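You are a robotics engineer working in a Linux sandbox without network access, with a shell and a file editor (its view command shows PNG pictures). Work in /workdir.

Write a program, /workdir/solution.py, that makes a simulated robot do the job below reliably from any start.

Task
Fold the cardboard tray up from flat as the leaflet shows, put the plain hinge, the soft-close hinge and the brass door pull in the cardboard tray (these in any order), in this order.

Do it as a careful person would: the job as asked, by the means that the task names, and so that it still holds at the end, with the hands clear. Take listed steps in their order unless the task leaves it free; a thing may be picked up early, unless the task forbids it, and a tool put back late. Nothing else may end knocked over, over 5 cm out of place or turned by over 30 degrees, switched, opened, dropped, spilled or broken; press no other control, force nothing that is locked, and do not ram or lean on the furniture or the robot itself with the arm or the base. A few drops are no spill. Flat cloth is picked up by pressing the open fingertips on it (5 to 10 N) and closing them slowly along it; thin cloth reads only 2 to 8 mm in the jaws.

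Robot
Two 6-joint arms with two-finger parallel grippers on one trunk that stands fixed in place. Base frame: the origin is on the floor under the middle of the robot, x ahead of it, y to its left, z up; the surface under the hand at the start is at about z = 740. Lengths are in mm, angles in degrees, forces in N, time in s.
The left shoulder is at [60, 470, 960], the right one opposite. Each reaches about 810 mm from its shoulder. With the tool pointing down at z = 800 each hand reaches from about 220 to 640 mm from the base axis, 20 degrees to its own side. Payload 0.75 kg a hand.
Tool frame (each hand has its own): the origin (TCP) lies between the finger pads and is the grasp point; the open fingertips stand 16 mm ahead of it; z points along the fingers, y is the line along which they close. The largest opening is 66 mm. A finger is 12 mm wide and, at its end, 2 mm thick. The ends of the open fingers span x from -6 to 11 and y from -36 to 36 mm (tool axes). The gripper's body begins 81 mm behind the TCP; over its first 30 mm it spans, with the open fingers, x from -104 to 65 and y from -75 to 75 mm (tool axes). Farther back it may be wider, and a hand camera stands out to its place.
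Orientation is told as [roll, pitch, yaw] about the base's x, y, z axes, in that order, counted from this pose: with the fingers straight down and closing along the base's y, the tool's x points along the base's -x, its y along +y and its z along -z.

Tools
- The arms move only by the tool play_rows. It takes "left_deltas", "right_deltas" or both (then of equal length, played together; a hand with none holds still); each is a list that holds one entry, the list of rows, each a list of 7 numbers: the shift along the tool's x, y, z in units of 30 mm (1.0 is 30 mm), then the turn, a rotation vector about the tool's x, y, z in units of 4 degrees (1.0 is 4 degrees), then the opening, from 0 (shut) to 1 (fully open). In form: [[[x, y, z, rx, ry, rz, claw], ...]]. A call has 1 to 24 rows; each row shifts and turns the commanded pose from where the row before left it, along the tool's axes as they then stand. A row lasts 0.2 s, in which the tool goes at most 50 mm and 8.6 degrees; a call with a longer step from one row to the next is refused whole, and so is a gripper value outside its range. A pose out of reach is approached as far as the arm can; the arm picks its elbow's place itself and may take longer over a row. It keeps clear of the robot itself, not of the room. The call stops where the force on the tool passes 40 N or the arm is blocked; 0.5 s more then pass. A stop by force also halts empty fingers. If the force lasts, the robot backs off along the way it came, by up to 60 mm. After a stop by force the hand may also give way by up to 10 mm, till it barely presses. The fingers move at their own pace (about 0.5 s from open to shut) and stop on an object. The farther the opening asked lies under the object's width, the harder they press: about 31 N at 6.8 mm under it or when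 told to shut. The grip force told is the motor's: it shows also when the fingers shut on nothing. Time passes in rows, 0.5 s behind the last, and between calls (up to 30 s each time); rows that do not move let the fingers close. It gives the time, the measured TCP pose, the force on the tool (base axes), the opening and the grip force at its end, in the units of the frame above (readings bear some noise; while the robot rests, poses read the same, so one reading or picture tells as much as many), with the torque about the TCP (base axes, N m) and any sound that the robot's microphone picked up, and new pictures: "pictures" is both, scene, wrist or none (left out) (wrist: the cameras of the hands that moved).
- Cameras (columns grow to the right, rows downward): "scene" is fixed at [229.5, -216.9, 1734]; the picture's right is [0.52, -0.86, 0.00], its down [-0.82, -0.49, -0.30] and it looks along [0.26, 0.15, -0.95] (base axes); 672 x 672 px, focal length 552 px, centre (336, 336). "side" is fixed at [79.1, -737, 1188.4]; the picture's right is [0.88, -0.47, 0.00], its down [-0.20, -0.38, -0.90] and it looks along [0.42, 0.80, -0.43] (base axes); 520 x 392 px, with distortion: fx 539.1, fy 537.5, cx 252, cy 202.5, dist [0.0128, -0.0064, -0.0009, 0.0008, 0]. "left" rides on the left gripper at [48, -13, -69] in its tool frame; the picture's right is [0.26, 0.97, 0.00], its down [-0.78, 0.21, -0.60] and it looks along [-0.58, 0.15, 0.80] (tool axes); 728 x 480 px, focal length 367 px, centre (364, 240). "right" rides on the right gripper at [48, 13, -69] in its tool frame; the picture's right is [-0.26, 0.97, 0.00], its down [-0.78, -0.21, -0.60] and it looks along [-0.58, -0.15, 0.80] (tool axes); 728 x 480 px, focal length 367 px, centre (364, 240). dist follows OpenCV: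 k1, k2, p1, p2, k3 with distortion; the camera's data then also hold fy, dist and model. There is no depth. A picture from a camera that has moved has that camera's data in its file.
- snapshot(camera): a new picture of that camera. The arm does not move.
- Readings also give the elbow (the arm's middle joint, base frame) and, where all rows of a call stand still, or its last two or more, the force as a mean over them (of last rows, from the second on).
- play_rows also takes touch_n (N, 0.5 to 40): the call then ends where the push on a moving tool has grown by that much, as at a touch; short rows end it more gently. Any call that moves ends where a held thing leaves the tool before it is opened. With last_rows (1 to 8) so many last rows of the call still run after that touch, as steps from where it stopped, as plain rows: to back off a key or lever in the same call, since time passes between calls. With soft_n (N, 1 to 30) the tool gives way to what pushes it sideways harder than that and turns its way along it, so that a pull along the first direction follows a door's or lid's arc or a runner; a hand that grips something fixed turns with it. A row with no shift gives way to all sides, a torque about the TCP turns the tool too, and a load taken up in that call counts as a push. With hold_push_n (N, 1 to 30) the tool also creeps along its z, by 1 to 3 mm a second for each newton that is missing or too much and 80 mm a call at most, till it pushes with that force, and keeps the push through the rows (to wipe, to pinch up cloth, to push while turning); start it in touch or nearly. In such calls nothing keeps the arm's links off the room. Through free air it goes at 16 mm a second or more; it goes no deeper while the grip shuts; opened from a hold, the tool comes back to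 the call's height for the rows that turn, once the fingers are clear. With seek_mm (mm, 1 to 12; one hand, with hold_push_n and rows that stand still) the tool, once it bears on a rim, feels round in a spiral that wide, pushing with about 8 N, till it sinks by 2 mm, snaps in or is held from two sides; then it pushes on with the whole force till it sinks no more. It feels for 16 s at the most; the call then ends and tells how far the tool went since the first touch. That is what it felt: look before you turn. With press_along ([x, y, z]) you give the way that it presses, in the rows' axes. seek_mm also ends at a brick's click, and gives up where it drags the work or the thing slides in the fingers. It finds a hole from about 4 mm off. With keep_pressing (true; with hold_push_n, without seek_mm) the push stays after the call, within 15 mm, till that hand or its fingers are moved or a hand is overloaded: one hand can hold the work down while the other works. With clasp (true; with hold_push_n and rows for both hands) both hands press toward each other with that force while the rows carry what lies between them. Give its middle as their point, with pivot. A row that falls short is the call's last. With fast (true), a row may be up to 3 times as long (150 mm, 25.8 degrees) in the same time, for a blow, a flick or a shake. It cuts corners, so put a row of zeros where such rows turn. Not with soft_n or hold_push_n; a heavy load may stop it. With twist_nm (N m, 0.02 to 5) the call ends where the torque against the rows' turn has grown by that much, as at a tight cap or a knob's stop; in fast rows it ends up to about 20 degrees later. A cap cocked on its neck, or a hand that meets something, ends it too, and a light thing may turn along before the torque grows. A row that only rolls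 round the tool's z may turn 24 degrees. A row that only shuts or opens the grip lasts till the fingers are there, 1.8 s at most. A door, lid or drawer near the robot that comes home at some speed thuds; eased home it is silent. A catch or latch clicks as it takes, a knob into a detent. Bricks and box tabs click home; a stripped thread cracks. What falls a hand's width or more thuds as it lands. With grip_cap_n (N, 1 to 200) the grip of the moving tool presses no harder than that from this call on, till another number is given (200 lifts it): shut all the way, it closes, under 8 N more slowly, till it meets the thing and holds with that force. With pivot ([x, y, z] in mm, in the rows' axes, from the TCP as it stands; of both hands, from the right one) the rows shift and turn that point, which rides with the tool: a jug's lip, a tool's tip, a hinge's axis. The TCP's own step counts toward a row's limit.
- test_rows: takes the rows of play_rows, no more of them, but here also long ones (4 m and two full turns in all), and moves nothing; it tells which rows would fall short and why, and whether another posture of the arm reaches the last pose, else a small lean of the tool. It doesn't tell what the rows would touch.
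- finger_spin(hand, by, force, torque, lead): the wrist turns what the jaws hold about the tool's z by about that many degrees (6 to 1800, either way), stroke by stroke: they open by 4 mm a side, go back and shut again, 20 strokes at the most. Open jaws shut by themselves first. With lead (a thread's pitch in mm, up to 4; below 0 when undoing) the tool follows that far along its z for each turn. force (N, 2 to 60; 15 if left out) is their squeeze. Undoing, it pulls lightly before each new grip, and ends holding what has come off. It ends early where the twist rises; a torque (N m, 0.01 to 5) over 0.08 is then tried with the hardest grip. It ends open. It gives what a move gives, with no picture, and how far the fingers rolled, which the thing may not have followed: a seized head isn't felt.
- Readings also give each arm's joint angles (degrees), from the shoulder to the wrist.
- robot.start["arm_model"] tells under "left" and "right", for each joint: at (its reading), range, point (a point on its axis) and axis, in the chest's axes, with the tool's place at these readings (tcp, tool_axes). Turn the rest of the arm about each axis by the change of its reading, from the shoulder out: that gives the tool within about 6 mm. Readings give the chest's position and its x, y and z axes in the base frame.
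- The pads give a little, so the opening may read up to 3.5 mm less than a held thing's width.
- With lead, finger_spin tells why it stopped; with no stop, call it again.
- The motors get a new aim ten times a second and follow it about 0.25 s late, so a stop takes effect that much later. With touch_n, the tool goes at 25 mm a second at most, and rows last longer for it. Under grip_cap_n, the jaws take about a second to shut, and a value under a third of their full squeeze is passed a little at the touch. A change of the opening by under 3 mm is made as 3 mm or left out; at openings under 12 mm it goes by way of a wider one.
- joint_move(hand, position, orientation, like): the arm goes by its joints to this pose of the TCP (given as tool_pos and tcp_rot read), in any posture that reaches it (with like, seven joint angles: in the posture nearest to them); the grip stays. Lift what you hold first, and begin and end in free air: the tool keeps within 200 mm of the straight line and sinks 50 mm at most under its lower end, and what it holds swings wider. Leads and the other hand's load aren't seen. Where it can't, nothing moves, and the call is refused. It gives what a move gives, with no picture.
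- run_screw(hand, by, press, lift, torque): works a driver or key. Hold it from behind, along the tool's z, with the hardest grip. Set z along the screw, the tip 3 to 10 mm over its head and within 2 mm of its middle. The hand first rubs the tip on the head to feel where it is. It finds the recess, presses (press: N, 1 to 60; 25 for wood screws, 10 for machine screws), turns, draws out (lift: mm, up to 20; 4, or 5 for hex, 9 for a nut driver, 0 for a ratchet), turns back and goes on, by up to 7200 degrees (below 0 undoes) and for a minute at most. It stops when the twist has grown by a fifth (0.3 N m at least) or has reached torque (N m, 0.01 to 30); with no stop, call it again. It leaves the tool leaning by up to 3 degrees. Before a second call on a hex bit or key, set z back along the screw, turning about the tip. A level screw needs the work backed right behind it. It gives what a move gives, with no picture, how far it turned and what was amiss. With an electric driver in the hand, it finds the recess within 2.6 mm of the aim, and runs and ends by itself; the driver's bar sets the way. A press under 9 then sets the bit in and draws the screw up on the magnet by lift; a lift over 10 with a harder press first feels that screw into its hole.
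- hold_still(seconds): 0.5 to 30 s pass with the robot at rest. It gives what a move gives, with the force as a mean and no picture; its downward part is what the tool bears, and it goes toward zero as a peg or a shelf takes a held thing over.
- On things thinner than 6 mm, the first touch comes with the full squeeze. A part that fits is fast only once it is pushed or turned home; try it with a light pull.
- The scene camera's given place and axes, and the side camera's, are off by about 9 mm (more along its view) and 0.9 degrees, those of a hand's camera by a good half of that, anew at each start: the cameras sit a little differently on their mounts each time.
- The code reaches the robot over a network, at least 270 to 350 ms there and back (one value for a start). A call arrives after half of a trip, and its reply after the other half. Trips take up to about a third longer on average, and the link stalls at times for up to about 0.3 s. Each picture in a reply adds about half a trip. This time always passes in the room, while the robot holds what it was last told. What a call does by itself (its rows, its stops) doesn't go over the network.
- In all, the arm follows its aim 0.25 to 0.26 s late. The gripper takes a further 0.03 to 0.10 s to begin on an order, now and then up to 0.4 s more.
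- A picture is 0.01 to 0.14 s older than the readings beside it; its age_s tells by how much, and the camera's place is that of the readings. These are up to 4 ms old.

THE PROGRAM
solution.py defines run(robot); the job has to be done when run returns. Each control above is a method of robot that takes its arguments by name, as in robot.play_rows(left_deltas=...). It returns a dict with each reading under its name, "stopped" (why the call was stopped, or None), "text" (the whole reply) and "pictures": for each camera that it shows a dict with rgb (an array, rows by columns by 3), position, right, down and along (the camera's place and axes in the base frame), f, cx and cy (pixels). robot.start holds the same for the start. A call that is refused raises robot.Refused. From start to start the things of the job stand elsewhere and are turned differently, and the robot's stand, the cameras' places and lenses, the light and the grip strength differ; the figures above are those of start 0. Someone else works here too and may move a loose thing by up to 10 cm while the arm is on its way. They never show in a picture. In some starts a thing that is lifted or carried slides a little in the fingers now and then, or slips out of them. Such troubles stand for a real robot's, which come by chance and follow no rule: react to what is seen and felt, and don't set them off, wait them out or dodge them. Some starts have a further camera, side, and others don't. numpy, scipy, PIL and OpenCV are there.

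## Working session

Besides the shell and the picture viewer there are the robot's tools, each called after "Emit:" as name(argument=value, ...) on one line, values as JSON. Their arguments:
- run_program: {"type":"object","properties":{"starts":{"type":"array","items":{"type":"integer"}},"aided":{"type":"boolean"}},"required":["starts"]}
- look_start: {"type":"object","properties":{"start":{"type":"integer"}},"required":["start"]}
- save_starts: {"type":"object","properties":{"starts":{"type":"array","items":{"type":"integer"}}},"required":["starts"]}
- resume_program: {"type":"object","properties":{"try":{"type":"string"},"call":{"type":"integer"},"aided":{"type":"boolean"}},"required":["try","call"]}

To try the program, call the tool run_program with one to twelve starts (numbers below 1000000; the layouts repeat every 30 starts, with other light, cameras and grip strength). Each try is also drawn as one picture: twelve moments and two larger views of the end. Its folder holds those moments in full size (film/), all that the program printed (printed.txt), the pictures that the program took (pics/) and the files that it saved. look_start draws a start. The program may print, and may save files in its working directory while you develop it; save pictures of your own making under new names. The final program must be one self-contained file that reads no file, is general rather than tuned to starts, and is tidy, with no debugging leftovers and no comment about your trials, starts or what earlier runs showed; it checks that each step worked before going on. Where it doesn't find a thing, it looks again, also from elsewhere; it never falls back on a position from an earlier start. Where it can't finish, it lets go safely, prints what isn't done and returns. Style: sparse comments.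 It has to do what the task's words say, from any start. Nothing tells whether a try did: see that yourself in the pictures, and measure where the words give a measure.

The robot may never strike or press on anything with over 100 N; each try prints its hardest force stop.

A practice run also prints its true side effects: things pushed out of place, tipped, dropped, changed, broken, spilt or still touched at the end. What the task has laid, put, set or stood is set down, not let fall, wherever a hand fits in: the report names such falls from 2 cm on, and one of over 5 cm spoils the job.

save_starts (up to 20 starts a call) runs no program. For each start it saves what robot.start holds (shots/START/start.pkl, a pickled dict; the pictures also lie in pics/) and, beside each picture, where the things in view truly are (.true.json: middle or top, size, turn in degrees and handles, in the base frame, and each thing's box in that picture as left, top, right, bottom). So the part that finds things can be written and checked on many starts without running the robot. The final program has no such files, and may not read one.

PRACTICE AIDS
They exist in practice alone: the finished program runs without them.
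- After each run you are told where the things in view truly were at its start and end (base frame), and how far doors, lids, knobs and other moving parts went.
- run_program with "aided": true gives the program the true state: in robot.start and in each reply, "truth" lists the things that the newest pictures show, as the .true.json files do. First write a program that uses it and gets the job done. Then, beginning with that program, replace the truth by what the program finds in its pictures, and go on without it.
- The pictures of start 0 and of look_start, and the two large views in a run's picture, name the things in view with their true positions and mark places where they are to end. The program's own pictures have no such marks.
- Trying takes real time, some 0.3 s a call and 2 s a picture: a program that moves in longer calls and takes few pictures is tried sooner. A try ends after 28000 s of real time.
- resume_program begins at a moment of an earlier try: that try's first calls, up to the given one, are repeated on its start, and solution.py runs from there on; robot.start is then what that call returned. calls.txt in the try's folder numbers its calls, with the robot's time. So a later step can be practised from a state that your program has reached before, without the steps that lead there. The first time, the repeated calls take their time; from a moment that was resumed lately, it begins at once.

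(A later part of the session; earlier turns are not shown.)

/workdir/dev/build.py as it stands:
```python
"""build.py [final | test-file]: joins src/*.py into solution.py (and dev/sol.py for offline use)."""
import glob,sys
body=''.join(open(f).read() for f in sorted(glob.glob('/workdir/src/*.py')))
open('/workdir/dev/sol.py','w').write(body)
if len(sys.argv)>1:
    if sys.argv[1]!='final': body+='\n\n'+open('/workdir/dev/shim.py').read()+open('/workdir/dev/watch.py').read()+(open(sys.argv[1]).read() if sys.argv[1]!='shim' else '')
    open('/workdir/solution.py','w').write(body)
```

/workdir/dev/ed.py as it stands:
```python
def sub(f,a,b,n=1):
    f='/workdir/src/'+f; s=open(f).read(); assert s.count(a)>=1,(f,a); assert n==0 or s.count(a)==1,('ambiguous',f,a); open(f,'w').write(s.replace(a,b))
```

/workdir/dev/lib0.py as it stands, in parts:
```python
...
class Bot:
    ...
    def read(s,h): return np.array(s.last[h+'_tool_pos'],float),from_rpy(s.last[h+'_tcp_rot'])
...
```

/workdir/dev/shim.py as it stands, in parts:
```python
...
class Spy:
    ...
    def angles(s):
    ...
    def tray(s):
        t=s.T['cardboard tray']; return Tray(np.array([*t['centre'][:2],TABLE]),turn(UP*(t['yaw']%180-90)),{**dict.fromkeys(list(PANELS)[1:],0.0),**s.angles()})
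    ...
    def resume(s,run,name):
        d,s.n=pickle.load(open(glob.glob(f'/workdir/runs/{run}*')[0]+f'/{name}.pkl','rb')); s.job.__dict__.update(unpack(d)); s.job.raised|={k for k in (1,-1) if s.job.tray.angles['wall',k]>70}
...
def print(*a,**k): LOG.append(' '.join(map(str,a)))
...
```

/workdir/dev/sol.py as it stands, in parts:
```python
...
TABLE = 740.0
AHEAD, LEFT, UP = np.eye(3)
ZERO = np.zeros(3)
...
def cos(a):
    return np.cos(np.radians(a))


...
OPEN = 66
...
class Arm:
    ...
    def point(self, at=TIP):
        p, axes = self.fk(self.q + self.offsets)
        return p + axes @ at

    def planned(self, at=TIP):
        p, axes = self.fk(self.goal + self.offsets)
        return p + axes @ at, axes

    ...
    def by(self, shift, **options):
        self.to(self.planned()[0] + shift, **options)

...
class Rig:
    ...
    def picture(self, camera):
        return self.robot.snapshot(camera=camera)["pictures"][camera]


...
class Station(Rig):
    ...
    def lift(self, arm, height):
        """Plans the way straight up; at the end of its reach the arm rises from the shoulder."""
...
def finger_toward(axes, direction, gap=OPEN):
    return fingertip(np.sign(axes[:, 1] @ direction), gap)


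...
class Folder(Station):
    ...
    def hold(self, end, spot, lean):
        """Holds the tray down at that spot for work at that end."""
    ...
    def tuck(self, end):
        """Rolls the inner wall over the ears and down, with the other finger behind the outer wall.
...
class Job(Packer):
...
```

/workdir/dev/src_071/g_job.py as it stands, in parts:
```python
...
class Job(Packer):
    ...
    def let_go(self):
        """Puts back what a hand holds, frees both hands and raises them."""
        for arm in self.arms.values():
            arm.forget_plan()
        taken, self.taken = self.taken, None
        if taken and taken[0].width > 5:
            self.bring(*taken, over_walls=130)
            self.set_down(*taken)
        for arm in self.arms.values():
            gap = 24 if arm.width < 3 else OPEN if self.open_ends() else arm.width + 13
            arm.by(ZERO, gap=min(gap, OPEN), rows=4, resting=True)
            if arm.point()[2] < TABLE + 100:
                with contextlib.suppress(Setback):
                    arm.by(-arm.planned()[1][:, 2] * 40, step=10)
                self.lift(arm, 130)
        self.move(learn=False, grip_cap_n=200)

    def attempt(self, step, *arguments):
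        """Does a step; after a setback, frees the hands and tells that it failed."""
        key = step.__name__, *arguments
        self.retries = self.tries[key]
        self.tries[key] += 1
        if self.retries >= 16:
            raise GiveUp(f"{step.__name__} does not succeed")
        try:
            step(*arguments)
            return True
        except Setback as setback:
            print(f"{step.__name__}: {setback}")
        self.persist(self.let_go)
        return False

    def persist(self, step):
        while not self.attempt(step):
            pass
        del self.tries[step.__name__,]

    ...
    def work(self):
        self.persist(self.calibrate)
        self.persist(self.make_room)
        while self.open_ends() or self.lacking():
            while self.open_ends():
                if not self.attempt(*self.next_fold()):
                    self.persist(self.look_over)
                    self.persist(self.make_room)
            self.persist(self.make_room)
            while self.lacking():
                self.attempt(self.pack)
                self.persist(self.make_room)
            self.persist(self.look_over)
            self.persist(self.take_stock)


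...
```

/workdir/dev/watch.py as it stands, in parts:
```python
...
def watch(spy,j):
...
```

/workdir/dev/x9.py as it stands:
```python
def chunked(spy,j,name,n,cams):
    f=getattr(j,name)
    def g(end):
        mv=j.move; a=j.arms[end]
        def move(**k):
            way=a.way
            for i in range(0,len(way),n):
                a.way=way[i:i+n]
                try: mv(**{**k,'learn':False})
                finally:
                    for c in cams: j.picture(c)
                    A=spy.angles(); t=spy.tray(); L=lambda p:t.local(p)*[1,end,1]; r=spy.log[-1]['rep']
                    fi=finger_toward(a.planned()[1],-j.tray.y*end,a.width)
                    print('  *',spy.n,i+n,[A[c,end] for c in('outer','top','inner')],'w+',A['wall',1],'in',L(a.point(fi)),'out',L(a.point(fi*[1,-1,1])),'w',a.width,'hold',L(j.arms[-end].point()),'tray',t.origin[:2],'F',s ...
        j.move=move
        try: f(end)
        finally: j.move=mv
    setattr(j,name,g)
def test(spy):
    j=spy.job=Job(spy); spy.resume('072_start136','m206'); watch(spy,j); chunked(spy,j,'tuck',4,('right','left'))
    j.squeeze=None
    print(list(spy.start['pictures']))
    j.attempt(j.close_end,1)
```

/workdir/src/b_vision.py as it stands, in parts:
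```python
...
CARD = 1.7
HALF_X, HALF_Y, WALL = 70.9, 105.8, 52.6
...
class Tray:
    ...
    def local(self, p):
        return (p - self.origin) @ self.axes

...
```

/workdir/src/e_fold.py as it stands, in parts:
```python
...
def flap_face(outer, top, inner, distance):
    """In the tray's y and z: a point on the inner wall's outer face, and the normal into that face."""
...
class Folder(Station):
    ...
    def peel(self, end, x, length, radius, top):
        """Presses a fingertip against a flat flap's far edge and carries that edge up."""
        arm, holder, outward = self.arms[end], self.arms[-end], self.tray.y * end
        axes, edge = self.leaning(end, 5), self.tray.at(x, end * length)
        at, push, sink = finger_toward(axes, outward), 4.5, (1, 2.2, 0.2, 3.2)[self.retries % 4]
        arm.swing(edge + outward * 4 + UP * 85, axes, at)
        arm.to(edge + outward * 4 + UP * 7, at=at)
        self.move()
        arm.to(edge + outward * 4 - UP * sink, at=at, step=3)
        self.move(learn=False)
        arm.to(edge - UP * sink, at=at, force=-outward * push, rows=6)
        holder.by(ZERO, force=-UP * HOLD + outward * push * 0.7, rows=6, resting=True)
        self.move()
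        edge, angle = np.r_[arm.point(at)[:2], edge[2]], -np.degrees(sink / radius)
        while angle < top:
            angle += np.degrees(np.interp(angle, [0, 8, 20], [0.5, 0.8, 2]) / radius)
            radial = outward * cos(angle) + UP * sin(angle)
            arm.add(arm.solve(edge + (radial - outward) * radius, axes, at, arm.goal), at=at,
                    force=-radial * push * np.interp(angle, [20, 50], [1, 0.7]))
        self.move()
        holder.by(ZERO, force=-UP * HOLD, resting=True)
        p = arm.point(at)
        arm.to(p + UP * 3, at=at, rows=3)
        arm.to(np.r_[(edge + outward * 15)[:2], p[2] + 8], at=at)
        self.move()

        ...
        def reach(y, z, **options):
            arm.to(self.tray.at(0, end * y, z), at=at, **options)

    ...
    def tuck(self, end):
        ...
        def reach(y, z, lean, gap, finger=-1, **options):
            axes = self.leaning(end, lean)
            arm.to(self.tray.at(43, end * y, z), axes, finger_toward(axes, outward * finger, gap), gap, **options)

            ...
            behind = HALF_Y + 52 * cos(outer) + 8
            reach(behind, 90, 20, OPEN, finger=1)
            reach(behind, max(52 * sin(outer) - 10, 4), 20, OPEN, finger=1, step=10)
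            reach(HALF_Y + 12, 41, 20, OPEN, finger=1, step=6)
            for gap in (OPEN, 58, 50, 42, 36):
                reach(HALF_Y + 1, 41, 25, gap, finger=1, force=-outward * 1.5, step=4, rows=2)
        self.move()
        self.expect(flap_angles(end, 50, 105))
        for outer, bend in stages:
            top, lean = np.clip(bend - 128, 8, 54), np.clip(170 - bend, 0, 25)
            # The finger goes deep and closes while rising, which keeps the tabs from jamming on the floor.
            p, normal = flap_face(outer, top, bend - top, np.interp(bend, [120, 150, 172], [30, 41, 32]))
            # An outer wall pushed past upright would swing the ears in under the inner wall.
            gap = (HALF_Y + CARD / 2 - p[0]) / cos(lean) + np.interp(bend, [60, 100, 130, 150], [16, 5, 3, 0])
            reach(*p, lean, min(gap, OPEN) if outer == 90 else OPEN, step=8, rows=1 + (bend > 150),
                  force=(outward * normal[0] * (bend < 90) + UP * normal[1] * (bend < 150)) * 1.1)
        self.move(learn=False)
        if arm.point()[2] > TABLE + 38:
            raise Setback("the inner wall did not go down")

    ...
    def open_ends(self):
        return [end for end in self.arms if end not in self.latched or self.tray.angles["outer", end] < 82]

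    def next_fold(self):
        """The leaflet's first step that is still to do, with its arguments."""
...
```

Emit:
resume_program(try="072_start136", call=229, aided=true)

```text
start 136: the program ran to its end; ended at 1194 s after 173 calls; force stops 3, the hardest at 40 N; side effects: none; picture: runs/076_start136/film.png
truly, at the start (base frame, mm): cardboard tray middle [499.0, 50.0, 741.0], turned 70.0 degrees; plain hinge middle [457.0, -346.0, 750.0], turned -137.0 degrees; cardboard tray inside top [495.0, 52.0, 742.0], turned 70.0 degrees; soft-close hinge middle [634.0, -267.0, 754.0], turned -138.0 degrees; brass door pull middle [406.0, 280.0, 754.0], turned -169.0 degrees; cardboard tray back wall middle [408.0, 84.0, 741.0], turned to 0.0 degrees (shut 90.0, open 0.0); cardboard tray left inner wall middle [433.0, -126.0, 741.0], turned to 0.0 degrees (shut 90.0, open 0.0); cardboard tray left back ear middle [362.0, -43.0, 741.0], turned to 0.0 degrees (shut 90.0, open 0.0); cardboard tray left wall top middle [442.0, -100.0, 741.0], turned to 0.0 degrees (shut 90.0, open 0.0); cardboard tray right back ear middle [456.0, 211.0, 741.0], turned to 0.0 degrees (shut 90.0, open 0.0); cardboard tray left outer wall middle [452.0, -73.0, 741.0], turned to 0.0 degrees (shut 90.0, open 0.0); cardboard tray left front ear middle [541.0, -110.0, 741.0], turned to 0.0 degrees (shut 90.0, open 0.0); cardboard tray right outer wall middle [545.0, 174.0, 741.0], turned to 0.0 degrees (shut 90.0, open 0.0); cardboard tray right wall top middle [555.0, 201.0, 741.0], turned to 0.0 degrees (shut 90.0, open 0.0); cardboard tray right inner wall middle [565.0, 227.0, 741.0], turned to 0.0 degrees (shut 90.0, open 0.0); cardboard tray front wall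 middle [590.0, 16.0, 741.0], turned to 0.0 degrees (shut 90.0, open 0.0)
truly, at the end (base frame, mm): cardboard tray middle [404.0, 5.0, 741.0], turned 82.0 degrees; plain hinge middle [454.0, -391.0, 750.0], turned -136.0 degrees; cardboard tray inside top [400.0, 5.0, 742.0], turned 82.0 degrees; soft-close hinge middle [634.0, -267.0, 754.0], turned -138.0 degrees; brass door pull middle [417.0, 349.0, 754.0], turned -170.0 degrees; cardboard tray left inner wall middle [376.0, -182.0, 742.0], turned to 0.1 degrees (shut 90.0, open 0.0)
truly, parts that move: cardboard tray back wall turns from 90 (shut) to 0 (open) degrees: 0 at the start, 0 to 87.6 on the way, 83.9 at the end; cardboard tray left inner wall turns from 90 (shut) to 0 (open) degrees: 0 at the start, 0 to 0.3 on the way, 0.1 at the end; cardboard tray left back ear turns from 90 (shut) to 0 (open) degrees: 0 at the start, 0 to 92.9 on the way, 91.7 at the end; cardboard tray left wall top turns from 90 (shut) to 0 (open) degrees: 0 at the start, 0 to 1.3 on the way, 1.3 at the end; cardboard tray right back ear turns from 90 (shut) to 0 (open) degrees: 0 at the start, 0 to 142.4 on the way, 92.5 at the end; cardboard tray left outer wall turns from 90 (shut) to 0 (open) degrees: 0 at the start, -0.1 to 0.8 on the way, 0 at the end; cardboard tray left front ear turns from 90 (shut) to 0 (open) degrees: 0 at the start, 0 to 91.9 on the way, 90.5 at the end; cardboard tray right outer wall turns from 90 (shut) to 0 (open) degrees: 0 at the start, 0 to 93.3 on the way, 38.3 at the end
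close_end: the inner wall did not go down
  STOP 303 stopped in row 24 (left hand): the force on the tool passed its limit at 40 N (the readings are fro
close_end: stopped in row 24 (left hand): the force on the tool passed its limit at 40 N (the readings are fro
close_end: the inner wall did not go down
  STOP 369 stopped in row 24 (right hand): the force on the tool passed its limit at 40 N (the readings are fr
close_end: stopped in row 24 (right hand): the force on the tool passed its limit at 40 N (the readings are fr
```

```bash
cd /workdir; cat runs/076*/log.txt | cut -c1-200 | head -60
```

```text
locate 232 s0.79 [393.8 -23.8] -16.4 e[3.8 2.2]
look+1 234 s0.81 [-1.4 -1.  -0.3] 0.5 w-86/88 w+76/77 e-+93/93 e++93/90 o+51/51 t+33/6 i+72/60
look-1 236 s0.65 [-5.8 -1.  -0.4] 0.7 w-86/88 w+77/77 e--93/93 e+-94/92
== m236 look_over() True
locate 238 s0.80 [393.9 -24.2] -16.3 e[3.9 1.8]
  stock 238 p(418,348,10)e(1,-1,0)z14 h(458,-392,-136)e(4,-1,0)z10 h(638,-266,-138)e(4,1,0)z14
locate 246 s0.76 [410.    8.2] -11.2 e[5.  9.2]
  stock 246 p(418,348,10)e(1,-1,0)z14 h(458,-392,-136)e(4,-1,0)z10 h(638,-266,-138)e(4,1,0)z14
locate 254 s0.64 [403.  -10.1] -7.7 e[ 3.  -1.1]
  stock 254 p(418,348,10)e(1,-1,0)z14 h(458,-392,-136)e(4,-1,0)z10 h(638,-266,-138)e(4,1,0)z14
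locate 262 s0.63 [405.9   1.6] -8.3 e[ 2.9 -1.4]
  stock 262 p(418,348,10)e(1,-1,0)z14 h(458,-392,-136)e(4,-1,0)z10 h(638,-266,-138)e(4,1,0)z14
== m262 make_room() True
look+1 264 s0.56 [-3.3  0.  -0. ] 0.1 w-89/88 w+77/77 e-+93/92 e++93/90 o+59/38 t+0/4 i+61/53
look+1 267 s0.85 [ -2.8 -25.5  -0. ] 0.4 w-89/88 w+76/77 e-+93/92 e++93/90 o+60/38 t+0/4 i+61/53
close_end: the inner wall did not go down
== m271 close_end(1,) False
locate 274 s0.80 [401.4 -21.8] -11.5 e[4.4 3.2]
look+1 276 s0.74 [-1.1 -2.8 -0.7] 0.3 w-87/88 w+75/77 e-+93/93 e++93/93 o+50/49 t+33/2 i+72/66
look-1 278 s0.73 [-5.5 -0.3 -0.3] 0.6 w-86/88 w+77/77 e--93/92 e+-94/91
== m278 look_over() True
locate 280 s0.91 [400.5 -25.5] -11.6 e[ 3.5 -0.5]
  stock 280 p(418,348,10)e(1,-1,0)z14 h(458,-392,-136)e(4,-1,0)z10 h(638,-266,-138)e(4,1,0)z14
locate 288 s0.81 [409.8   7.3] -9.0 e[4.8 6.3]
  stock 288 p(418,348,10)e(1,-1,0)z14 h(458,-392,-136)e(4,-1,0)z10 h(638,-266,-138)e(4,1,0)z14
locate 296 s0.81 [403.8  -0.6] -7.4 e[4.8 7.4]
  stock 296 p(418,348,10)e(1,-1,0)z14 h(458,-392,-136)e(4,-1,0)z10 h(638,-266,-138)e(4,1,0)z14
== m296 make_room() True
look+1 298 s0.94 [-0.6 -1.8 -0.3] 0.6 w-87/88 w+75/77 e-+93/92 e++93/92 o+37/37 t+6/2 i+62/65
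look+1 301 s1.00 [-0.8 -1.4 -0.3] 0.5 w-87/88 w+74/77 e-+93/92 e++93/92 o+37/37 t+6/2 i+62/65
  STOP 303 stopped in row 24 (left hand): the force on the tool passed its limit at 40 N (the readings are from {'l': array([ 5.5, -2.2,  3. ]), 'r': array([1.6, 2.3, 0.1])}
close_end: stopped in row 24 (left hand): the force on the tool passed its limit at 40 N (the readings are from after the stop)
== m304 close_end(1,) False
locate 306 s0.81 [399.9 -33.8] -10.4 e[3.9 3.2]
look+1 308 s0.78 [-1.8 -2.6 -0.7] 0.2 w-83/84 w+76/77 e-+93/93 e++93/93 o+51/50 t+33/2 i+72/66
look-1 310 s0.72 [-5.5 -0.6 -0.1] 0.4 w-82/84 w+77/77 e--93/92 e+-94/91
== m310 look_over() True
locate 312 s0.94 [399.4 -37.6] -10.4 e[ 3.4 -0.6]
  stock 312 p(418,348,10)e(1,-1,0)z14 h(458,-392,-136)e(4,-1,0)z10 h(638,-266,-138)e(4,1,0)z14
locate 320 s0.80 [410.2   6.5] -9.4 e[4.2 6.5]
  stock 320 p(418,348,10)e(1,-1,0)z14 h(458,-392,-136)e(4,-1,0)z10 h(638,-266,-138)e(4,1,0)z14
locate 328 s0.79 [403.3   0.3] -7.6 e[4.3 7.3]
  stock 328 p(418,348,10)e(1,-1,0)z14 h(458,-392,-136)e(4,-1,0)z10 h(638,-266,-138)e(4,1,0)z14
== m328 make_room() True
look+1 330 s0.95 [-1.8 -1.4 -0. ] 0.2 w-84/84 w+75/77 e-+93/92 e++93/92 o+37/37 t+6/2 i+63/65
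look+1 333 s1.00 [-1.2 -2.  -0.1] 0.2 w-84/84 w+74/77 e-+93/92 e++93/92 o+38/37 t+6/2 i+62/65
close_end: the inner wall did not go down
== m337 close_end(1,) False
locate 340 s0.82 [397.9 -41.2] -12.4 e[3.9 1.8]
look+1 342 s0.86 [-0.1 -1.4 -0.5] 0.5 w-85/86 w+75/77 e-+93/93 e++93/93 o+52/52 t+7/2 i+62/66
look-1 344 s0.90 [-5.6 -0.1 -0.7] 0.7 w-85/86 w+77/77 e--93/92 e+-93/91 i-2/0
== m344 look_over() True
locate 346 s0.90 [398.  -42.8] -12.5 e[4.  0.2]
  stock 346 p(418,348,10)e(1,-1,0)z14 h(458,-392,-136)e(4,-1,0)z10 h(638,-266,-138)e(4,1,0)z14
locate 354 s0.80 [408.   8.] -8.7 e[5. 8.]
  stock 354 p(418,348,10)e(1,-1,0)z14 h(458,-392,-136)e(4,-1,0)z10 h(638,-266,-138)e(4,1,0)z14
locate 362 s0.82 [401.9   0.3] -6.8 e[4.9 7.3]
  stock 362 p(418,348,10)e(1,-1,0)z14 h(458,-392,-136)e(4,-1,0)z10 h(638,-266,-138)e(4,1,0)z14
== m362 make_room() True
look+1 364 s0.91 [-2.1 -1.5 -0.1] 0.2 w-84/86 w+74/77 e-+93/92 e++93/92 o+41/41 t+6/2 i+63/65
```

```bash
cd /workdir/dev; cat > tr.py <<'E'
def chunked(spy,j,name,cuts):
    f=getattr(j,name)
    def g(end):
        mv=j.move; a=j.arms[end]; count=[0]
        def move(**k):
            count[0]+=1
            if count[0]==1: return mv(**k)
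            way=a.way; cs=[0]+[c for c in cuts if c<len(way)]+[len(way)]
            for i,n in zip(cs,cs[1:]):
                a.way=way[i:n]
                try: mv(**{**k,'learn':False})
                finally:
                    j.picture('left'); j.picture('right')
                    A=spy.angles(); t=spy.tray(); L=lambda p:t.local(p)*[1,end,1]
                    fi=finger_toward(a.planned()[1],-j.tray.y*end,a.width)
                    print('  *',n,[round(A[c,end]) for c in('outer','top','inner')],'w',round(A['wall',-1]),round(A['wall',1]),'e',round(A['ear',-1,end]),round(A['ear',1,end]),'in',L(a.point(fi))[1:],'out',L(a.point(fi*[1,-1,1]))[1:],t.origin[:2],'F',spy.F[a.name[0]])
        j.move=move
        try: f(end)
        finally: j.move=mv
    setattr(j,name,g)
E
cat tr.py > x9.py; cat >> x9.py <<'E'
def test(spy):
    j=spy.job=Job(spy); spy.resume('076_start136','m296'); watch(spy,j); chunked(spy,j,'tuck',(16,18,19,20,21,22,23,24,26))
    j.hold(1,(-25,-42),15); j.tuck(1)
E
python3 build.py x9.py
```

```text
(no output)
```

Emit:
resume_program(try="076_start136", call=296, aided=true)

```text
start 136: the program ran to its end; ended at 914 s after 36 calls; force stops 1, the hardest at 40 N; side effects: fittings is still touched; fittings right side is still touched; fittings right inner is still touched; picture: runs/077_start136/film.png
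truly, at the start (base frame, mm): cardboard tray middle [499.0, 50.0, 741.0], turned 70.0 degrees; plain hinge middle [457.0, -346.0, 750.0], turned -137.0 degrees; cardboard tray inside top [495.0, 52.0, 742.0], turned 70.0 degrees; soft-close hinge middle [634.0, -267.0, 754.0], turned -138.0 degrees; brass door pull middle [406.0, 280.0, 754.0], turned -169.0 degrees; cardboard tray back wall middle [408.0, 84.0, 741.0], turned to 0.0 degrees (shut 90.0, open 0.0); cardboard tray left inner wall middle [433.0, -126.0, 741.0], turned to 0.0 degrees (shut 90.0, open 0.0); cardboard tray left back ear middle [362.0, -43.0, 741.0], turned to 0.0 degrees (shut 90.0, open 0.0); cardboard tray left wall top middle [442.0, -100.0, 741.0], turned to 0.0 degrees (shut 90.0, open 0.0); cardboard tray right back ear middle [456.0, 211.0, 741.0], turned to 0.0 degrees (shut 90.0, open 0.0); cardboard tray left outer wall middle [452.0, -73.0, 741.0], turned to 0.0 degrees (shut 90.0, open 0.0); cardboard tray left front ear middle [541.0, -110.0, 741.0], turned to 0.0 degrees (shut 90.0, open 0.0); cardboard tray right outer wall middle [545.0, 174.0, 741.0], turned to 0.0 degrees (shut 90.0, open 0.0); cardboard tray right wall top middle [555.0, 201.0, 741.0], turned to 0.0 degrees (shut 90.0, open 0.0); cardboard tray right inner wall middle [565.0, 227.0, 741.0], turned to 0.0 degrees (shut 90.0, open 0.0); cardboard tray front wall middle [590.0, 16.0, 741.0], turned to 0.0 degrees (shut 90.0, open 0.0)
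truly, at the end (base frame, mm): cardboard tray middle [400.0, -8.0, 741.0], turned 82.0 degrees; plain hinge middle [454.0, -391.0, 750.0], turned -136.0 degrees; cardboard tray inside top [396.0, -7.0, 742.0], turned 82.0 degrees; soft-close hinge middle [634.0, -267.0, 754.0], turned -138.0 degrees; brass door pull middle [417.0, 349.0, 754.0], turned -170.0 degrees; cardboard tray right inner wall middle [413.0, 90.0, 771.0], turned to 125.5 degrees (shut 90.0, open 0.0); cardboard tray right outer wall middle [414.0, 97.0, 767.0], turned to 90.4 degrees (shut 90.0, open 0.0); cardboard tray right wall top middle [414.0, 95.0, 795.0], turned to 47.6 degrees (shut 90.0, open 0.0); cardboard tray left back ear middle [346.0, -104.0, 767.0], turned to 92.3 degrees (shut 90.0, open 0.0); cardboard tray back wall middle [328.0, 2.0, 767.0], turned to 87.4 degrees (shut 90.0, open 0.0); cardboard tray left front ear middle [428.0, -115.0, 769.0], turned to 91.3 degrees (shut 90.0, open 0.0); cardboard tray right back ear middle [373.0, 100.0, 767.0], turned to 89.9 degrees (shut 90.0, open 0.0); cardboard tray left outer wall middle [383.0, -139.0, 741.0], turned to 0.0 degrees (shut 90.0, open 0.0); cardboard tray front wall middle [473.0, -17.0, 767.0], turned to 83.6 degrees (shut 90.0, open 0.0); cardboard tray left wall top middle [379.0, -167.0, 741.0], turned to 1.1 degrees (shut 90.0, open 0.0); cardboard tray left inner wall middle [375.0, -194.0, 742.0], turned to 0.2 degrees (shut 90.0, open 0.0)
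truly, parts that move: cardboard tray back wall turns from 90 (shut) to 0 (open) degrees: 0 at the start, 0 to 87.6 on the way, 87.4 at the end; cardboard tray left inner wall turns from 90 (shut) to 0 (open) degrees: 0 at the start, 0 to 0.3 on the way, 0.2 at the end; cardboard tray left back ear turns from 90 (shut) to 0 (open) degrees: 0 at the start, 0 to 92.9 on the way, 92.3 at the end; cardboard tray left wall top turns from 90 (shut) to 0 (open) degrees: 0 at the start, 0 to 1.3 on the way, 1.1 at the end; cardboard tray right back ear turns from 90 (shut) to 0 (open) degrees: 0 at the start, 0 to 142.4 on the way, 89.9 at the end; cardboard tray left outer wall turns from 90 (shut) to 0 (open) degrees: 0 at the start, -0.1 to 0.4 on the way, 0 at the end; cardboard tray left front ear turns from 90 (shut) to 0 (open) degrees: 0 at the start, 0 to 91.9 on the way, 91.3 at the end; cardboard tray right outer wall turns from 90 (shut) to 0 (open) degrees: 0 at the start, 0 to 91.8 on the way, 90.4 at the end
```

```bash
cd /workdir; cat runs/077*/log.txt | cut -c1-200 | head -30
```

```text
look+1 298 s0.93 [-1.  -1.9 -0.2] 0.6 w-86/88 w+75/77 e-+93/92 e++93/92 o+37/37 t+6/2 i+62/65
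look+1 301 s0.99 [-0.9 -1.7 -0.3] 0.6 w-86/88 w+74/77 e-+93/92 e++93/92 o+37/37 t+6/2 i+62/65
  * 16 [78, 3, 83] w 88 77 e 92 92 in [79.4 68.5] out [120.   49.6] [399.  -8.] F [-7.4  6.7  3.3]
  * 18 [81, 5, 93] w 88 78 e 92 97 in [75.8 59.4] out [114.3  41.5] [400.  -8.] F [-6.6  5.3  3.5]
  * 19 [86, 5, 94] w 88 79 e 92 103 in [74.3 55.6] out [110.2  38.9] [400.  -8.] F [-7.1  4.8  6. ]
  * 20 [89, 4, 96] w 88 81 e 92 107 in [74.2 53.3] out [108.2  37.2] [400.  -8.] F [-2.9 -0.3  7.4]
  * 21 [91, 4, 99] w 87 83 e 100 109 in [74.6 51.5] out [107.1  35.9] [400.  -8.] F [-2.9  2.  11.7]
  * 22 [90, 10, 124] w 87 82 e 93 90 in [80.5 35. ] out [111.  21.] [400.  -8.] F [-1.4  0.5  4. ]
  * 23 [90, 15, 126] w 87 82 e 93 90 in [80.1 28.4] out [108.5  15.4] [400.  -8.] F [-4.7  2.2  4.9]
  * 24 [90, 21, 129] w 87 83 e 92 90 in [84.  23.3] out [107.3  14.9] [400.  -8.] F [-10.6   8.1   6.3]
  * 26 [90, 36, 127] w 87 83 e 91 90 in [91.9 20.8] out [106.8  18.2] [400.  -8.] F [-8.5  5.9 -0.7]
  * 28 [90, 48, 126] w 87 84 e 90 90 in [98.  24.1] out [107.2  24.1] [400.  -8.] F [-10.3   9.2   0.3]
```

```bash
cd /workdir/dev; python3 - <<'E'
from ed import sub
f='e_fold.py'
sub(f,'''            top, lean = np.clip(bend - 128, 8, 54), np.clip(170 - bend, 0, 25)
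''','''            top, lean = np.clip(bend - 128, 8, 54), np.interp(bend, [70, 115, 145, 170], [45, 25, 25, 0])
''')
sub(f,'np.interp(bend, [60, 100, 130, 150], [16, 5, 3, 0])','np.interp(bend, [130, 150], [3.5, 0])')
E
cat tr.py > x9.py; cat >> x9.py <<'E'
def test(spy):
    j=spy.job=Job(spy); spy.resume('076_start136','m296'); watch(spy,j); chunked(spy,j,'tuck',(15,19,21,22,23,24,26))
    j.hold(1,(-25,-42),15); j.tuck(1)
E
python3 build.py x9.py
```

```text
(no output)
```

Emit:
resume_program(try="076_start136", call=296, aided=true)

```text
start 136: the program ran to its end; ended at 914 s after 33 calls; force stops 0; side effects: fittings is still touched; fittings right side is still touched; fittings right inner is still touched; picture: runs/078_start136/film.png
truly, at the start (base frame, mm): cardboard tray middle [499.0, 50.0, 741.0], turned 70.0 degrees; plain hinge middle [457.0, -346.0, 750.0], turned -137.0 degrees; cardboard tray inside top [495.0, 52.0, 742.0], turned 70.0 degrees; soft-close hinge middle [634.0, -267.0, 754.0], turned -138.0 degrees; brass door pull middle [406.0, 280.0, 754.0], turned -169.0 degrees; cardboard tray back wall middle [408.0, 84.0, 741.0], turned to 0.0 degrees (shut 90.0, open 0.0); cardboard tray left inner wall middle [433.0, -126.0, 741.0], turned to 0.0 degrees (shut 90.0, open 0.0); cardboard tray left back ear middle [362.0, -43.0, 741.0], turned to 0.0 degrees (shut 90.0, open 0.0); cardboard tray left wall top middle [442.0, -100.0, 741.0], turned to 0.0 degrees (shut 90.0, open 0.0); cardboard tray right back ear middle [456.0, 211.0, 741.0], turned to 0.0 degrees (shut 90.0, open 0.0); cardboard tray left outer wall middle [452.0, -73.0, 741.0], turned to 0.0 degrees (shut 90.0, open 0.0); cardboard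 tray left front ear middle [541.0, -110.0, 741.0], turned to 0.0 degrees (shut 90.0, open 0.0); cardboard tray right outer wall middle [545.0, 174.0, 741.0], turned to 0.0 degrees (shut 90.0, open 0.0); cardboard tray right wall top middle [555.0, 201.0, 741.0], turned to 0.0 degrees (shut 90.0, open 0.0); cardboard tray right inner wall middle [565.0, 227.0, 741.0], turned to 0.0 degrees (shut 90.0, open 0.0); cardboard tray front wall middle [590.0, 16.0, 741.0], turned to 0.0 degrees (shut 90.0, open 0.0)
truly, at the end (base frame, mm): cardboard tray middle [399.0, -6.0, 741.0], turned 83.0 degrees; plain hinge middle [454.0, -391.0, 750.0], turned -136.0 degrees; cardboard tray inside top [395.0, -6.0, 742.0], turned 83.0 degrees; soft-close hinge middle [634.0, -267.0, 754.0], turned -138.0 degrees; brass door pull middle [417.0, 349.0, 754.0], turned -170.0 degrees; cardboard tray right inner wall middle [410.0, 92.0, 771.0], turned to 126.8 degrees (shut 90.0, open 0.0); cardboard tray right outer wall middle [411.0, 99.0, 767.0], turned to 90.4 degrees (shut 90.0, open 0.0); cardboard tray right wall top middle [411.0, 97.0, 795.0], turned to 44.5 degrees (shut 90.0, open 0.0); cardboard tray left back ear middle [346.0, -103.0, 767.0], turned to 92.3 degrees (shut 90.0, open 0.0); cardboard tray back wall middle [327.0, 2.0, 767.0], turned to 87.3 degrees (shut 90.0, open 0.0); cardboard tray left front ear middle [429.0, -113.0, 769.0], turned to 91.3 degrees (shut 90.0, open 0.0); cardboard tray left outer wall middle [383.0, -137.0, 741.0], turned to 0.1 degrees (shut 90.0, open 0.0); cardboard tray right back ear middle [371.0, 101.0, 767.0], turned to 90.0 degrees (shut 90.0, open 0.0); cardboard tray front wall middle [472.0, -15.0, 767.0], turned to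 83.5 degrees (shut 90.0, open 0.0); cardboard tray left wall top middle [380.0, -165.0, 741.0], turned to 1.1 degrees (shut 90.0, open 0.0); cardboard tray left inner wall middle [377.0, -193.0, 742.0], turned to 0.2 degrees (shut 90.0, open 0.0)
truly, parts that move: cardboard tray back wall turns from 90 (shut) to 0 (open) degrees: 0 at the start, 0 to 87.6 on the way, 87.3 at the end; cardboard tray left inner wall turns from 90 (shut) to 0 (open) degrees: 0 at the start, 0 to 0.3 on the way, 0.2 at the end; cardboard tray left back ear turns from 90 (shut) to 0 (open) degrees: 0 at the start, 0 to 92.3 on the way, 92.3 at the end; cardboard tray left wall top turns from 90 (shut) to 0 (open) degrees: 0 at the start, 0 to 1.1 on the way, 1.1 at the end; cardboard tray right back ear turns from 90 (shut) to 0 (open) degrees: 0 at the start, 0 to 106.7 on the way, 90 at the end; cardboard tray left outer wall turns from 90 (shut) to 0 (open) degrees: 0 at the start, 0 to 0.1 on the way, 0.1 at the end; cardboard tray left front ear turns from 90 (shut) to 0 (open) degrees: 0 at the start, 0 to 91.3 on the way, 91.3 at the end; cardboard tray right outer wall turns from 90 (shut) to 0 (open) degrees: 0 at the start, 0 to 90.9 on the way, 90.4 at the end
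```

```bash
cd /workdir; cat runs/078*/log.txt | cut -c1-200 | head -30
```

```text
look+1 298 s0.72 [-2.6  0.1 -0.1] 0.5 w-89/88 w+77/77 e-+93/92 e++93/92 o+44/37 t+3/2 i+58/65
look+1 301 s0.98 [ 0.5 -5.  -0.2] 0.6 w-89/88 w+72/77 e-+93/92 e++93/92 o+40/37 t+4/2 i+60/65
  * 15 [83, 2, 70] w 88 77 e 92 92 in [84.  72.4] out [113.4  43.5] [399.  -8.] F [-6.9  6.   4.1]
  * 19 [83, 5, 92] w 88 77 e 92 96 in [78.4 58.9] out [112.6  33.9] [399.  -8.] F [-5.4  4.   2.6]
  STOP 309 stopped in row 2 (left hand): the held thing left the tool; the commanded pose is now the measured o {'l': array([ 3.1, -1.7,  0.9]), 'r': array([1.5, 0.2, 2.8])}
  * 21 [90, 5, 95] w 88 81 e 92 105 in [74.3 53. ] out [107.4  36. ] [400.  -8.] F [-10.    4.2   5.6]
  * 22 [91, 4, 99] w 87 82 e 104 105 in [75.2 51.4] out [107.   36.4] [400.  -8.] F [-9.9  5.3  8.9]
  STOP 316 stopped in row 1 (left hand): the held thing left the tool; the commanded pose is now the measured o {'l': array([ 3.7, -1.1,  0.8]), 'r': array([0.4, 0.7, 2.3])}
  * 23 [88, 8, 120] w 87 82 e 93 89 in [79. 38.] out [109.5  23.8] [400.  -7.] F [-7.9  5.4  4. ]
  * 24 [90, 9, 126] w 87 82 e 93 90 in [79.9 33.5] out [107.4  20.7] [400.  -7.] F [-5.   1.8  3.4]
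  STOP 323 stopped in row 2 (left hand): the held thing left the tool; the commanded pose is now the measured o {'l': array([ 1.3, -1.2,  0. ]), 'r': array([0.3, 0.6, 2.7])}
  * 26 [90, 32, 128] w 87 83 e 91 90 in [90.3 25.3] out [106.6  20.9] [400.  -7.] F [-4.2  3.   3.5]
  * 29 [90, 44, 127] w 87 84 e 90 90 in [96.6 23.9] out [106.6  23.9] [399.  -6.] F [-5.5  4.7  0.5]
```

```bash
cd /workdir/dev; python3 - <<'E'
from ed import sub
f='e_fold.py'
s=open('/workdir/src/'+f).read()
a=s.index('        for outer, bend in stages:'); b=s.index('        self.move(learn=False)\n        if arm.point()[2] > TABLE + 38')
s=s[:a]+'''        for outer, bend in stages:
            top, lean = np.clip(bend - 128, 8, 54), np.interp(bend, [70, 115, 145, 170], [45, 25, 25, 0])
            # The finger goes deep and closes while rising, which keeps the tabs from jamming on the floor.
            p, normal = flap_face(outer, top, bend - top, np.interp(bend, [120, 150, 172], [30, 41, 32]))
            gap = (HALF_Y + CARD / 2 - p[0]) / cos(lean) + 3 * (bend < 140) if outer == 90 else OPEN
            # The outer wall must be upright before the inner one meets the ears, or it drags them in under it.
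            push = np.interp(bend, [110, 140], [2.2, 0]) if outer == 90 else 1
            reach(*p, lean, gap, step=8, rows=1 + (bend > 150), force=UP * normal[1] * (bend < 150) - outward * push)
'''+s[b:]
open('/workdir/src/'+f,'w').write(s)
E
python3 build.py x9.py
```

```text
(no output)
```

Emit:
resume_program(try="076_start136", call=296, aided=true)

```text
start 136: the program ran to its end; ended at 914 s after 34 calls; force stops 0; side effects: fittings is still touched; fittings right side is still touched; fittings right inner is still touched; picture: runs/079_start136/film.png
truly, at the start (base frame, mm): cardboard tray middle [499.0, 50.0, 741.0], turned 70.0 degrees; plain hinge middle [457.0, -346.0, 750.0], turned -137.0 degrees; cardboard tray inside top [495.0, 52.0, 742.0], turned 70.0 degrees; soft-close hinge middle [634.0, -267.0, 754.0], turned -138.0 degrees; brass door pull middle [406.0, 280.0, 754.0], turned -169.0 degrees; cardboard tray back wall middle [408.0, 84.0, 741.0], turned to 0.0 degrees (shut 90.0, open 0.0); cardboard tray left inner wall middle [433.0, -126.0, 741.0], turned to 0.0 degrees (shut 90.0, open 0.0); cardboard tray left back ear middle [362.0, -43.0, 741.0], turned to 0.0 degrees (shut 90.0, open 0.0); cardboard tray left wall top middle [442.0, -100.0, 741.0], turned to 0.0 degrees (shut 90.0, open 0.0); cardboard tray right back ear middle [456.0, 211.0, 741.0], turned to 0.0 degrees (shut 90.0, open 0.0); cardboard tray left outer wall middle [452.0, -73.0, 741.0], turned to 0.0 degrees (shut 90.0, open 0.0); cardboard tray left front ear middle [541.0, -110.0, 741.0], turned to 0.0 degrees (shut 90.0, open 0.0); cardboard tray right outer wall middle [545.0, 174.0, 741.0], turned to 0.0 degrees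 (shut 90.0, open 0.0); cardboard tray right wall top middle [555.0, 201.0, 741.0], turned to 0.0 degrees (shut 90.0, open 0.0); cardboard tray right inner wall middle [565.0, 227.0, 741.0], turned to 0.0 degrees (shut 90.0, open 0.0); cardboard tray front wall middle [590.0, 16.0, 741.0], turned to 0.0 degrees (shut 90.0, open 0.0)
truly, at the end (base frame, mm): cardboard tray middle [400.0, -6.0, 741.0], turned 83.0 degrees; plain hinge middle [454.0, -391.0, 750.0], turned -136.0 degrees; cardboard tray inside top [396.0, -6.0, 742.0], turned 83.0 degrees; soft-close hinge middle [634.0, -267.0, 754.0], turned -138.0 degrees; brass door pull middle [417.0, 349.0, 754.0], turned -170.0 degrees; cardboard tray right inner wall middle [412.0, 92.0, 771.0], turned to 126.2 degrees (shut 90.0, open 0.0); cardboard tray right wall top middle [413.0, 96.0, 795.0], turned to 47.8 degrees (shut 90.0, open 0.0); cardboard tray right outer wall middle [413.0, 99.0, 767.0], turned to 90.4 degrees (shut 90.0, open 0.0); cardboard tray left back ear middle [347.0, -103.0, 767.0], turned to 92.3 degrees (shut 90.0, open 0.0); cardboard tray back wall middle [328.0, 3.0, 767.0], turned to 87.1 degrees (shut 90.0, open 0.0); cardboard tray left front ear middle [429.0, -113.0, 769.0], turned to 91.2 degrees (shut 90.0, open 0.0); cardboard tray left outer wall middle [384.0, -137.0, 741.0], turned to 0.0 degrees (shut 90.0, open 0.0); cardboard tray right back ear middle [373.0, 101.0, 767.0], turned to 90.0 degrees (shut 90.0, open 0.0); cardboard tray front wall middle [473.0, -15.0, 767.0], turned to 83.6 degrees (shut 90.0, open 0.0); cardboard tray left wall top middle [380.0, -165.0, 741.0], turned to 1.1 degrees (shut 90.0, open 0.0); cardboard tray left inner wall middle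 [377.0, -193.0, 742.0], turned to 0.2 degrees (shut 90.0, open 0.0)
truly, parts that move: cardboard tray back wall turns from 90 (shut) to 0 (open) degrees: 0 at the start, 0 to 87.6 on the way, 87.1 at the end; cardboard tray left inner wall turns from 90 (shut) to 0 (open) degrees: 0 at the start, 0 to 0.3 on the way, 0.2 at the end; cardboard tray left back ear turns from 90 (shut) to 0 (open) degrees: 0 at the start, 0 to 92.3 on the way, 92.3 at the end; cardboard tray left wall top turns from 90 (shut) to 0 (open) degrees: 0 at the start, 0 to 1.1 on the way, 1.1 at the end; cardboard tray right back ear turns from 90 (shut) to 0 (open) degrees: 0 at the start, 0 to 103.9 on the way, 90 at the end; cardboard tray left outer wall turns from 90 (shut) to 0 (open) degrees: 0 at the start, 0 to 0 on the way, 0 at the end; cardboard tray left front ear turns from 90 (shut) to 0 (open) degrees: 0 at the start, 0 to 91.3 on the way, 91.2 at the end; cardboard tray right outer wall turns from 90 (shut) to 0 (open) degrees: 0 at the start, 0 to 90.9 on the way, 90.4 at the end
```

```bash
cd /workdir; cat runs/079*/log.txt | cut -c1-200 | head -30
```

```text
look+1 298 s0.74 [-2.7 -0.1 -0.1] 0.4 w-90/88 w+77/77 e-+93/92 e++93/92 o+45/37 t+3/2 i+58/65
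look+1 301 s0.97 [ 0.2 -4.8 -0.2] 0.5 w-90/88 w+72/77 e-+93/92 e++93/92 o+40/37 t+4/2 i+60/65
  * 15 [91, 2, 66] w 88 77 e 94 92 in [79.4 74.8] out [107.4  46.3] [400.  -8.] F [-8.1  7.3  3. ]
  * 19 [91, 4, 83] w 88 77 e 96 92 in [74.1 60.7] out [107.4  35.7] [400.  -8.] F [-7.1  7.6  3.5]
  * 21 [91, 3, 96] w 87 78 e 103 92 in [74.2 54. ] out [106.6  36.5] [400.  -8.] F [-8.2  9.2  6.3]
  STOP 312 stopped in row 1 (left hand): the held thing left the tool; the commanded pose is now the measured o {'l': array([ 3.1, -0.9, -0.5]), 'r': array([1.6, 1.3, 3.7])}
  * 22 [90, 6, 108] w 87 79 e 93 90 in [77.4 46.2] out [107.   32.2] [400.  -8.] F [-10.1   8.5   3.4]
  * 23 [90, 10, 112] w 87 80 e 93 90 in [77.5 42.7] out [107.1  28.6] [400.  -8.] F [-6.7  6.7  7.2]
  STOP 319 stopped in row 1 (left hand): the held thing left the tool; the commanded pose is now the measured o {'l': array([ 3. , -1.7,  0.8]), 'r': array([0.3, 0.1, 3.4])}
  * 24 [90, 14, 119] w 87 81 e 93 90 in [81.1 36.9] out [106.8  24.8] [401.  -8.] F [-2.7  1.9  7. ]
  * 26 [90, 35, 121] w 87 83 e 91 90 in [89.2 29.8] out [106.5  25. ] [401.  -8.] F [-8.8  6.3  5.4]
  STOP 326 stopped in row 1 (left hand): the held thing left the tool; the commanded pose is now the measured o {'l': array([ 3.8, -2.6,  0.1]), 'r': array([1.1, 0.9, 1.8])}
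  STOP 327 stopped in row 3 (left hand): the held thing left the tool; the commanded pose is now the measured o {'l': array([ 8.9, -7.5,  0.6]), 'r': array([1.5, 0.7, 2. ])}
  * 29 [90, 48, 126] w 87 84 e 90 90 in [97.7 24.9] out [106.1  24.9] [400.  -6.] F [-6.8  5.5 -1.2]
```

```bash
cd /workdir/dev; python3 - <<'E'
from ed import sub
f='e_fold.py'
sub(f,'push = np.interp(bend, [110, 140], [2.2, 0]) if outer == 90 else 1','push = np.interp(bend, [110, 140], [1.2, 0])')
sub(f,'''            # The finger goes deep and closes while rising, which keeps the tabs from jamming on the floor.
''','''            # The finger goes deep and closes while rising, which keeps the tabs from jamming on the floor.
''')
f='g_job.py'
s=open('/workdir/src/'+f).read()
a=s.index('        for arm in self.arms.values():\n            gap = 24'); b=s.index('    def attempt')
s=s[:a]+'''        holders = [arm for arm in self.arms.values() if arm.width < 0.5 and arm.point()[2] < TABLE + 8]
        for arm in holders:
            arm.by(ZERO, force=-UP * 8, resting=True)
        for arm in sorted(self.arms.values(), key=holders.__contains__):
            gap = 24 if arm.width < 3 else OPEN if self.open_ends() else arm.width + 13
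            arm.by(ZERO, gap=0 if arm in holders else min(gap, OPEN), rows=4, resting=True)
            if arm.point()[2] < TABLE + 100:
                with contextlib.suppress(Setback):
                    arm.by(-arm.planned()[1][:, 2] * 40, step=10)
                self.lift(arm, 130)
            self.move(learn=False, grip_cap_n=200)

'''+s[b:]
open('/workdir/src/'+f,'w').write(s)
sub(f,'''                    self.persist(self.look_over)
                    self.persist(self.make_room)
''','''                    for step in (self.look_over, self.make_room, self.review):
                        self.persist(step)
''')
E
cat > x11.py <<'E'
def test(spy):
    j=spy.job=Job(spy); spy.resume('076_start136','m296'); watch(spy,j)
    for k in range(4):
        if j.open_ends() and not j.attempt(*j.next_fold()): j.persist(j.look_over); j.persist(j.make_room); j.persist(j.review)
E
python3 build.py x11.py
```

```text
(no output)
```

Emit:
resume_program(try="076_start136", call=296, aided=true)

```text
start 136: the program ran to its end; ended at 1133 s after 94 calls; force stops 1, the hardest at 40 N; side effects: none; picture: runs/080_start136/film.png
truly, at the start (base frame, mm): cardboard tray middle [499.0, 50.0, 741.0], turned 70.0 degrees; plain hinge middle [457.0, -346.0, 750.0], turned -137.0 degrees; cardboard tray inside top [495.0, 52.0, 742.0], turned 70.0 degrees; soft-close hinge middle [634.0, -267.0, 754.0], turned -138.0 degrees; brass door pull middle [406.0, 280.0, 754.0], turned -169.0 degrees; cardboard tray back wall middle [408.0, 84.0, 741.0], turned to 0.0 degrees (shut 90.0, open 0.0); cardboard tray left inner wall middle [433.0, -126.0, 741.0], turned to 0.0 degrees (shut 90.0, open 0.0); cardboard tray left back ear middle [362.0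, -43.0, 741.0], turned to 0.0 degrees (shut 90.0, open 0.0); cardboard tray left wall top middle [442.0, -100.0, 741.0], turned to 0.0 degrees (shut 90.0, open 0.0); cardboard tray right back ear middle [456.0, 211.0, 741.0], turned to 0.0 degrees (shut 90.0, open 0.0); cardboard tray left outer wall middle [452.0, -73.0, 741.0], turned to 0.0 degrees (shut 90.0, open 0.0); cardboard tray left front ear middle [541.0, -110.0, 741.0], turned to 0.0 degrees (shut 90.0, open 0.0); cardboard tray right outer wall middle [545.0, 174.0, 741.0], turned to 0.0 degrees (shut 90.0, open 0.0); cardboard tray right wall top middle [555.0, 201.0, 741.0], turned to 0.0 degrees (shut 90.0, open 0.0); cardboard tray right inner wall middle [565.0, 227.0, 741.0], turned to 0.0 degrees (shut 90.0, open 0.0); cardboard tray front wall middle [590.0, 16.0, 741.0], turned to 0.0 degrees (shut 90.0, open 0.0)
truly, at the end (base frame, mm): cardboard tray middle [404.0, -1.0, 741.0], turned 80.0 degrees; plain hinge middle [454.0, -391.0, 750.0], turned -136.0 degrees; cardboard tray inside top [400.0, -1.0, 742.0], turned 80.0 degrees; soft-close hinge middle [634.0, -267.0, 754.0], turned -138.0 degrees; brass door pull middle [417.0, 349.0, 754.0], turned -170.0 degrees; cardboard tray right wall top middle [422.0, 101.0, 793.0], turned to 93.8 degrees (shut 90.0, open 0.0); cardboard tray left wall top middle [387.0, -104.0, 793.0], turned to 88.2 degrees (shut 90.0, open 0.0); cardboard tray right outer wall middle [422.0, 103.0, 767.0], turned to 89.5 degrees (shut 90.0, open 0.0); cardboard tray right inner wall middle [422.0, 98.0, 767.0], turned to 85.4 degrees (shut 90.0, open 0.0); cardboard tray left outer wall middle [386.0, -106.0, 767.0], turned to 89.5 degrees (shut 90.0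, open 0.0); cardboard tray left inner wall middle [387.0, -101.0, 768.0], turned to 91.0 degrees (shut 90.0, open 0.0); cardboard tray right back ear middle [383.0, 108.0, 766.0], turned to 89.6 degrees (shut 90.0, open 0.0); cardboard tray right front ear middle [461.0, 94.0, 766.0], turned to 89.6 degrees (shut 90.0, open 0.0); cardboard tray left front ear middle [426.0, -110.0, 766.0], turned to 89.6 degrees (shut 90.0, open 0.0); cardboard tray left back ear middle [348.0, -97.0, 766.0], turned to 89.6 degrees (shut 90.0, open 0.0); cardboard tray back wall middle [334.0, 11.0, 767.0], turned to 89.1 degrees (shut 90.0, open 0.0)
truly, parts that move: cardboard tray back wall turns from 90 (shut) to 0 (open) degrees: 0 at the start, 0 to 89.1 on the way, 89.1 at the end; cardboard tray left inner wall turns from 90 (shut) to 0 (open) degrees: 0 at the start, 0 to 129.6 on the way, 91 at the end; cardboard tray left back ear turns from 90 (shut) to 0 (open) degrees: 0 at the start, 0 to 92.3 on the way, 89.6 at the end; cardboard tray left wall top turns from 90 (shut) to 0 (open) degrees: 0 at the start, 0 to 89.6 on the way, 88.2 at the end; cardboard tray right back ear turns from 90 (shut) to 0 (open) degrees: 0 at the start, 0 to 101.9 on the way, 89.6 at the end; cardboard tray left outer wall turns from 90 (shut) to 0 (open) degrees: 0 at the start, 0 to 90.5 on the way, 89.5 at the end; cardboard tray left front ear turns from 90 (shut) to 0 (open) degrees: 0 at the start, 0 to 91.3 on the way, 89.6 at the end; cardboard tray right outer wall turns from 90 (shut) to 0 (open) degrees: 0 at the start, 0 to 90.9 on the way, 89.5 at the end
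  STOP 303 stopped in row 24 (right hand): the force on the tool passed its limit at 40 N (the readings are fr
close_end: stopped in row 24 (right hand): the force on the tool passed its limit at 40 N (the readings are fr
```

```bash
cd /workdir; cat runs/080*/log.txt | cut -c1-160 | head -50
```

```text
look+1 298 s0.74 [-2.7 -0.1 -0.1] 0.4 w-90/88 w+77/77 e-+93/92 e++93/92 o+45/37 t+3/2 i+58/65
look+1 301 s0.97 [ 0.2 -4.8 -0.2] 0.5 w-90/88 w+72/77 e-+93/92 e++93/92 o+40/37 t+4/2 i+60/65
  STOP 303 stopped in row 24 (right hand): the force on the tool passed its limit at 40 N (the readings are fro {'l': array([ 4. , -2.5, -0.2]), 'r': array([-3.
close_end: stopped in row 24 (right hand): the force on the tool passed its limit at 40 N (the readings are from after the stop)
== m305 close_end(1,) False
locate 307 s0.82 [401.4 -25.2] -9.2 e[3.4 3.8]
look+1 309 s0.75 [-0.7 -2.8 -0.6] 0.5 w-85/87 w+75/77 e-+93/93 e++93/87 o+51/50 t+33/2 i+72/66
look-1 311 s0.72 [-5.1 -0.1 -0.5] 0.7 w-85/87 w+76/77 e--93/92 e+-93/91
== m311 look_over() True
locate 313 s0.94 [401.5 -29.3] -9.5 e[ 3.5 -0.3]
  stock 313 p(418,348,10)e(1,-1,0)z14 h(458,-392,-136)e(4,-1,0)z10 h(638,-266,-138)e(4,1,0)z14
locate 321 s0.84 [409.8   6.2] -8.7 e[4.8 6.2]
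  stock 321 p(418,348,10)e(1,-1,0)z14 h(458,-392,-136)e(4,-1,0)z10 h(638,-266,-138)e(4,1,0)z14
== m321 make_room() True
look+1 323 s0.98 [-2.1 -0.  -0. ] 0.4 w-86/87 w+75/77 e-+93/93 e++93/87 o+36/38 t+13/2 i+58/65
look-1 325 s0.84 [-4.8 -0.2 -1. ] 0.6 w-87/87 w+76/77 e--93/92 e+-93/91
== m325 review() True
look+1 327 s0.96 [-2.6  0.4  0.2] 0.3 w-86/87 w+75/77 e-+93/93 e++93/87 o+36/38 t+13/2 i+58/65
look+1 330 s1.00 [-2.1 -0.6 -0.1] 0.3 w-86/87 w+75/77 e-+93/93 e++93/87 o+37/38 t+12/2 i+57/65
  > heard: click, click
look+1 346 s0.94 [-1.7 -1.1  0.1] 0.3 w-86/87 w+85/87 e-+93/90 e++93/90 o+89/90 t+88/94 i+92/85
== m346 close_end(1,) True
look-1 348 s0.99 [-4.1 -0.8 -0.2] 0.3 w-85/87 w+85/87 e--93/92 e+-93/91 t--3/1
look-1 351 s0.99 [-4.2 -0.9 -0.6] 0.4 w-86/87 w+85/87 e--93/92 e+-93/91 t--3/1 i-3/0
look-1 359 s0.97 [-4.2 -0.5 -0.7] 0.3 w-86/87 w+86/87 e--93/92 e+-94/91 t--1/2 i-20/18
look-1 366 s0.94 [-2.2  2.5  0.1] 0.2 w-88/87 w+83/87 e--93/92 e+-94/91 o-54/50 t-1/6 i-63/63
  STOP 369 stopped in row 5 (right hand): the held thing left the tool; the commanded pose is now the measured  {'l': array([ 1.9, -1.1,  3.3]), 'r': array([6.6
  > heard: click, click
look-1 390 s0.97 [-5.6  0.2  0.1] 0.5 w-88/89 w+87/89 e--93/90 e+-93/90 o-89/90 t-88/88 i-92/91
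== m390 close_end(-1,) True
```

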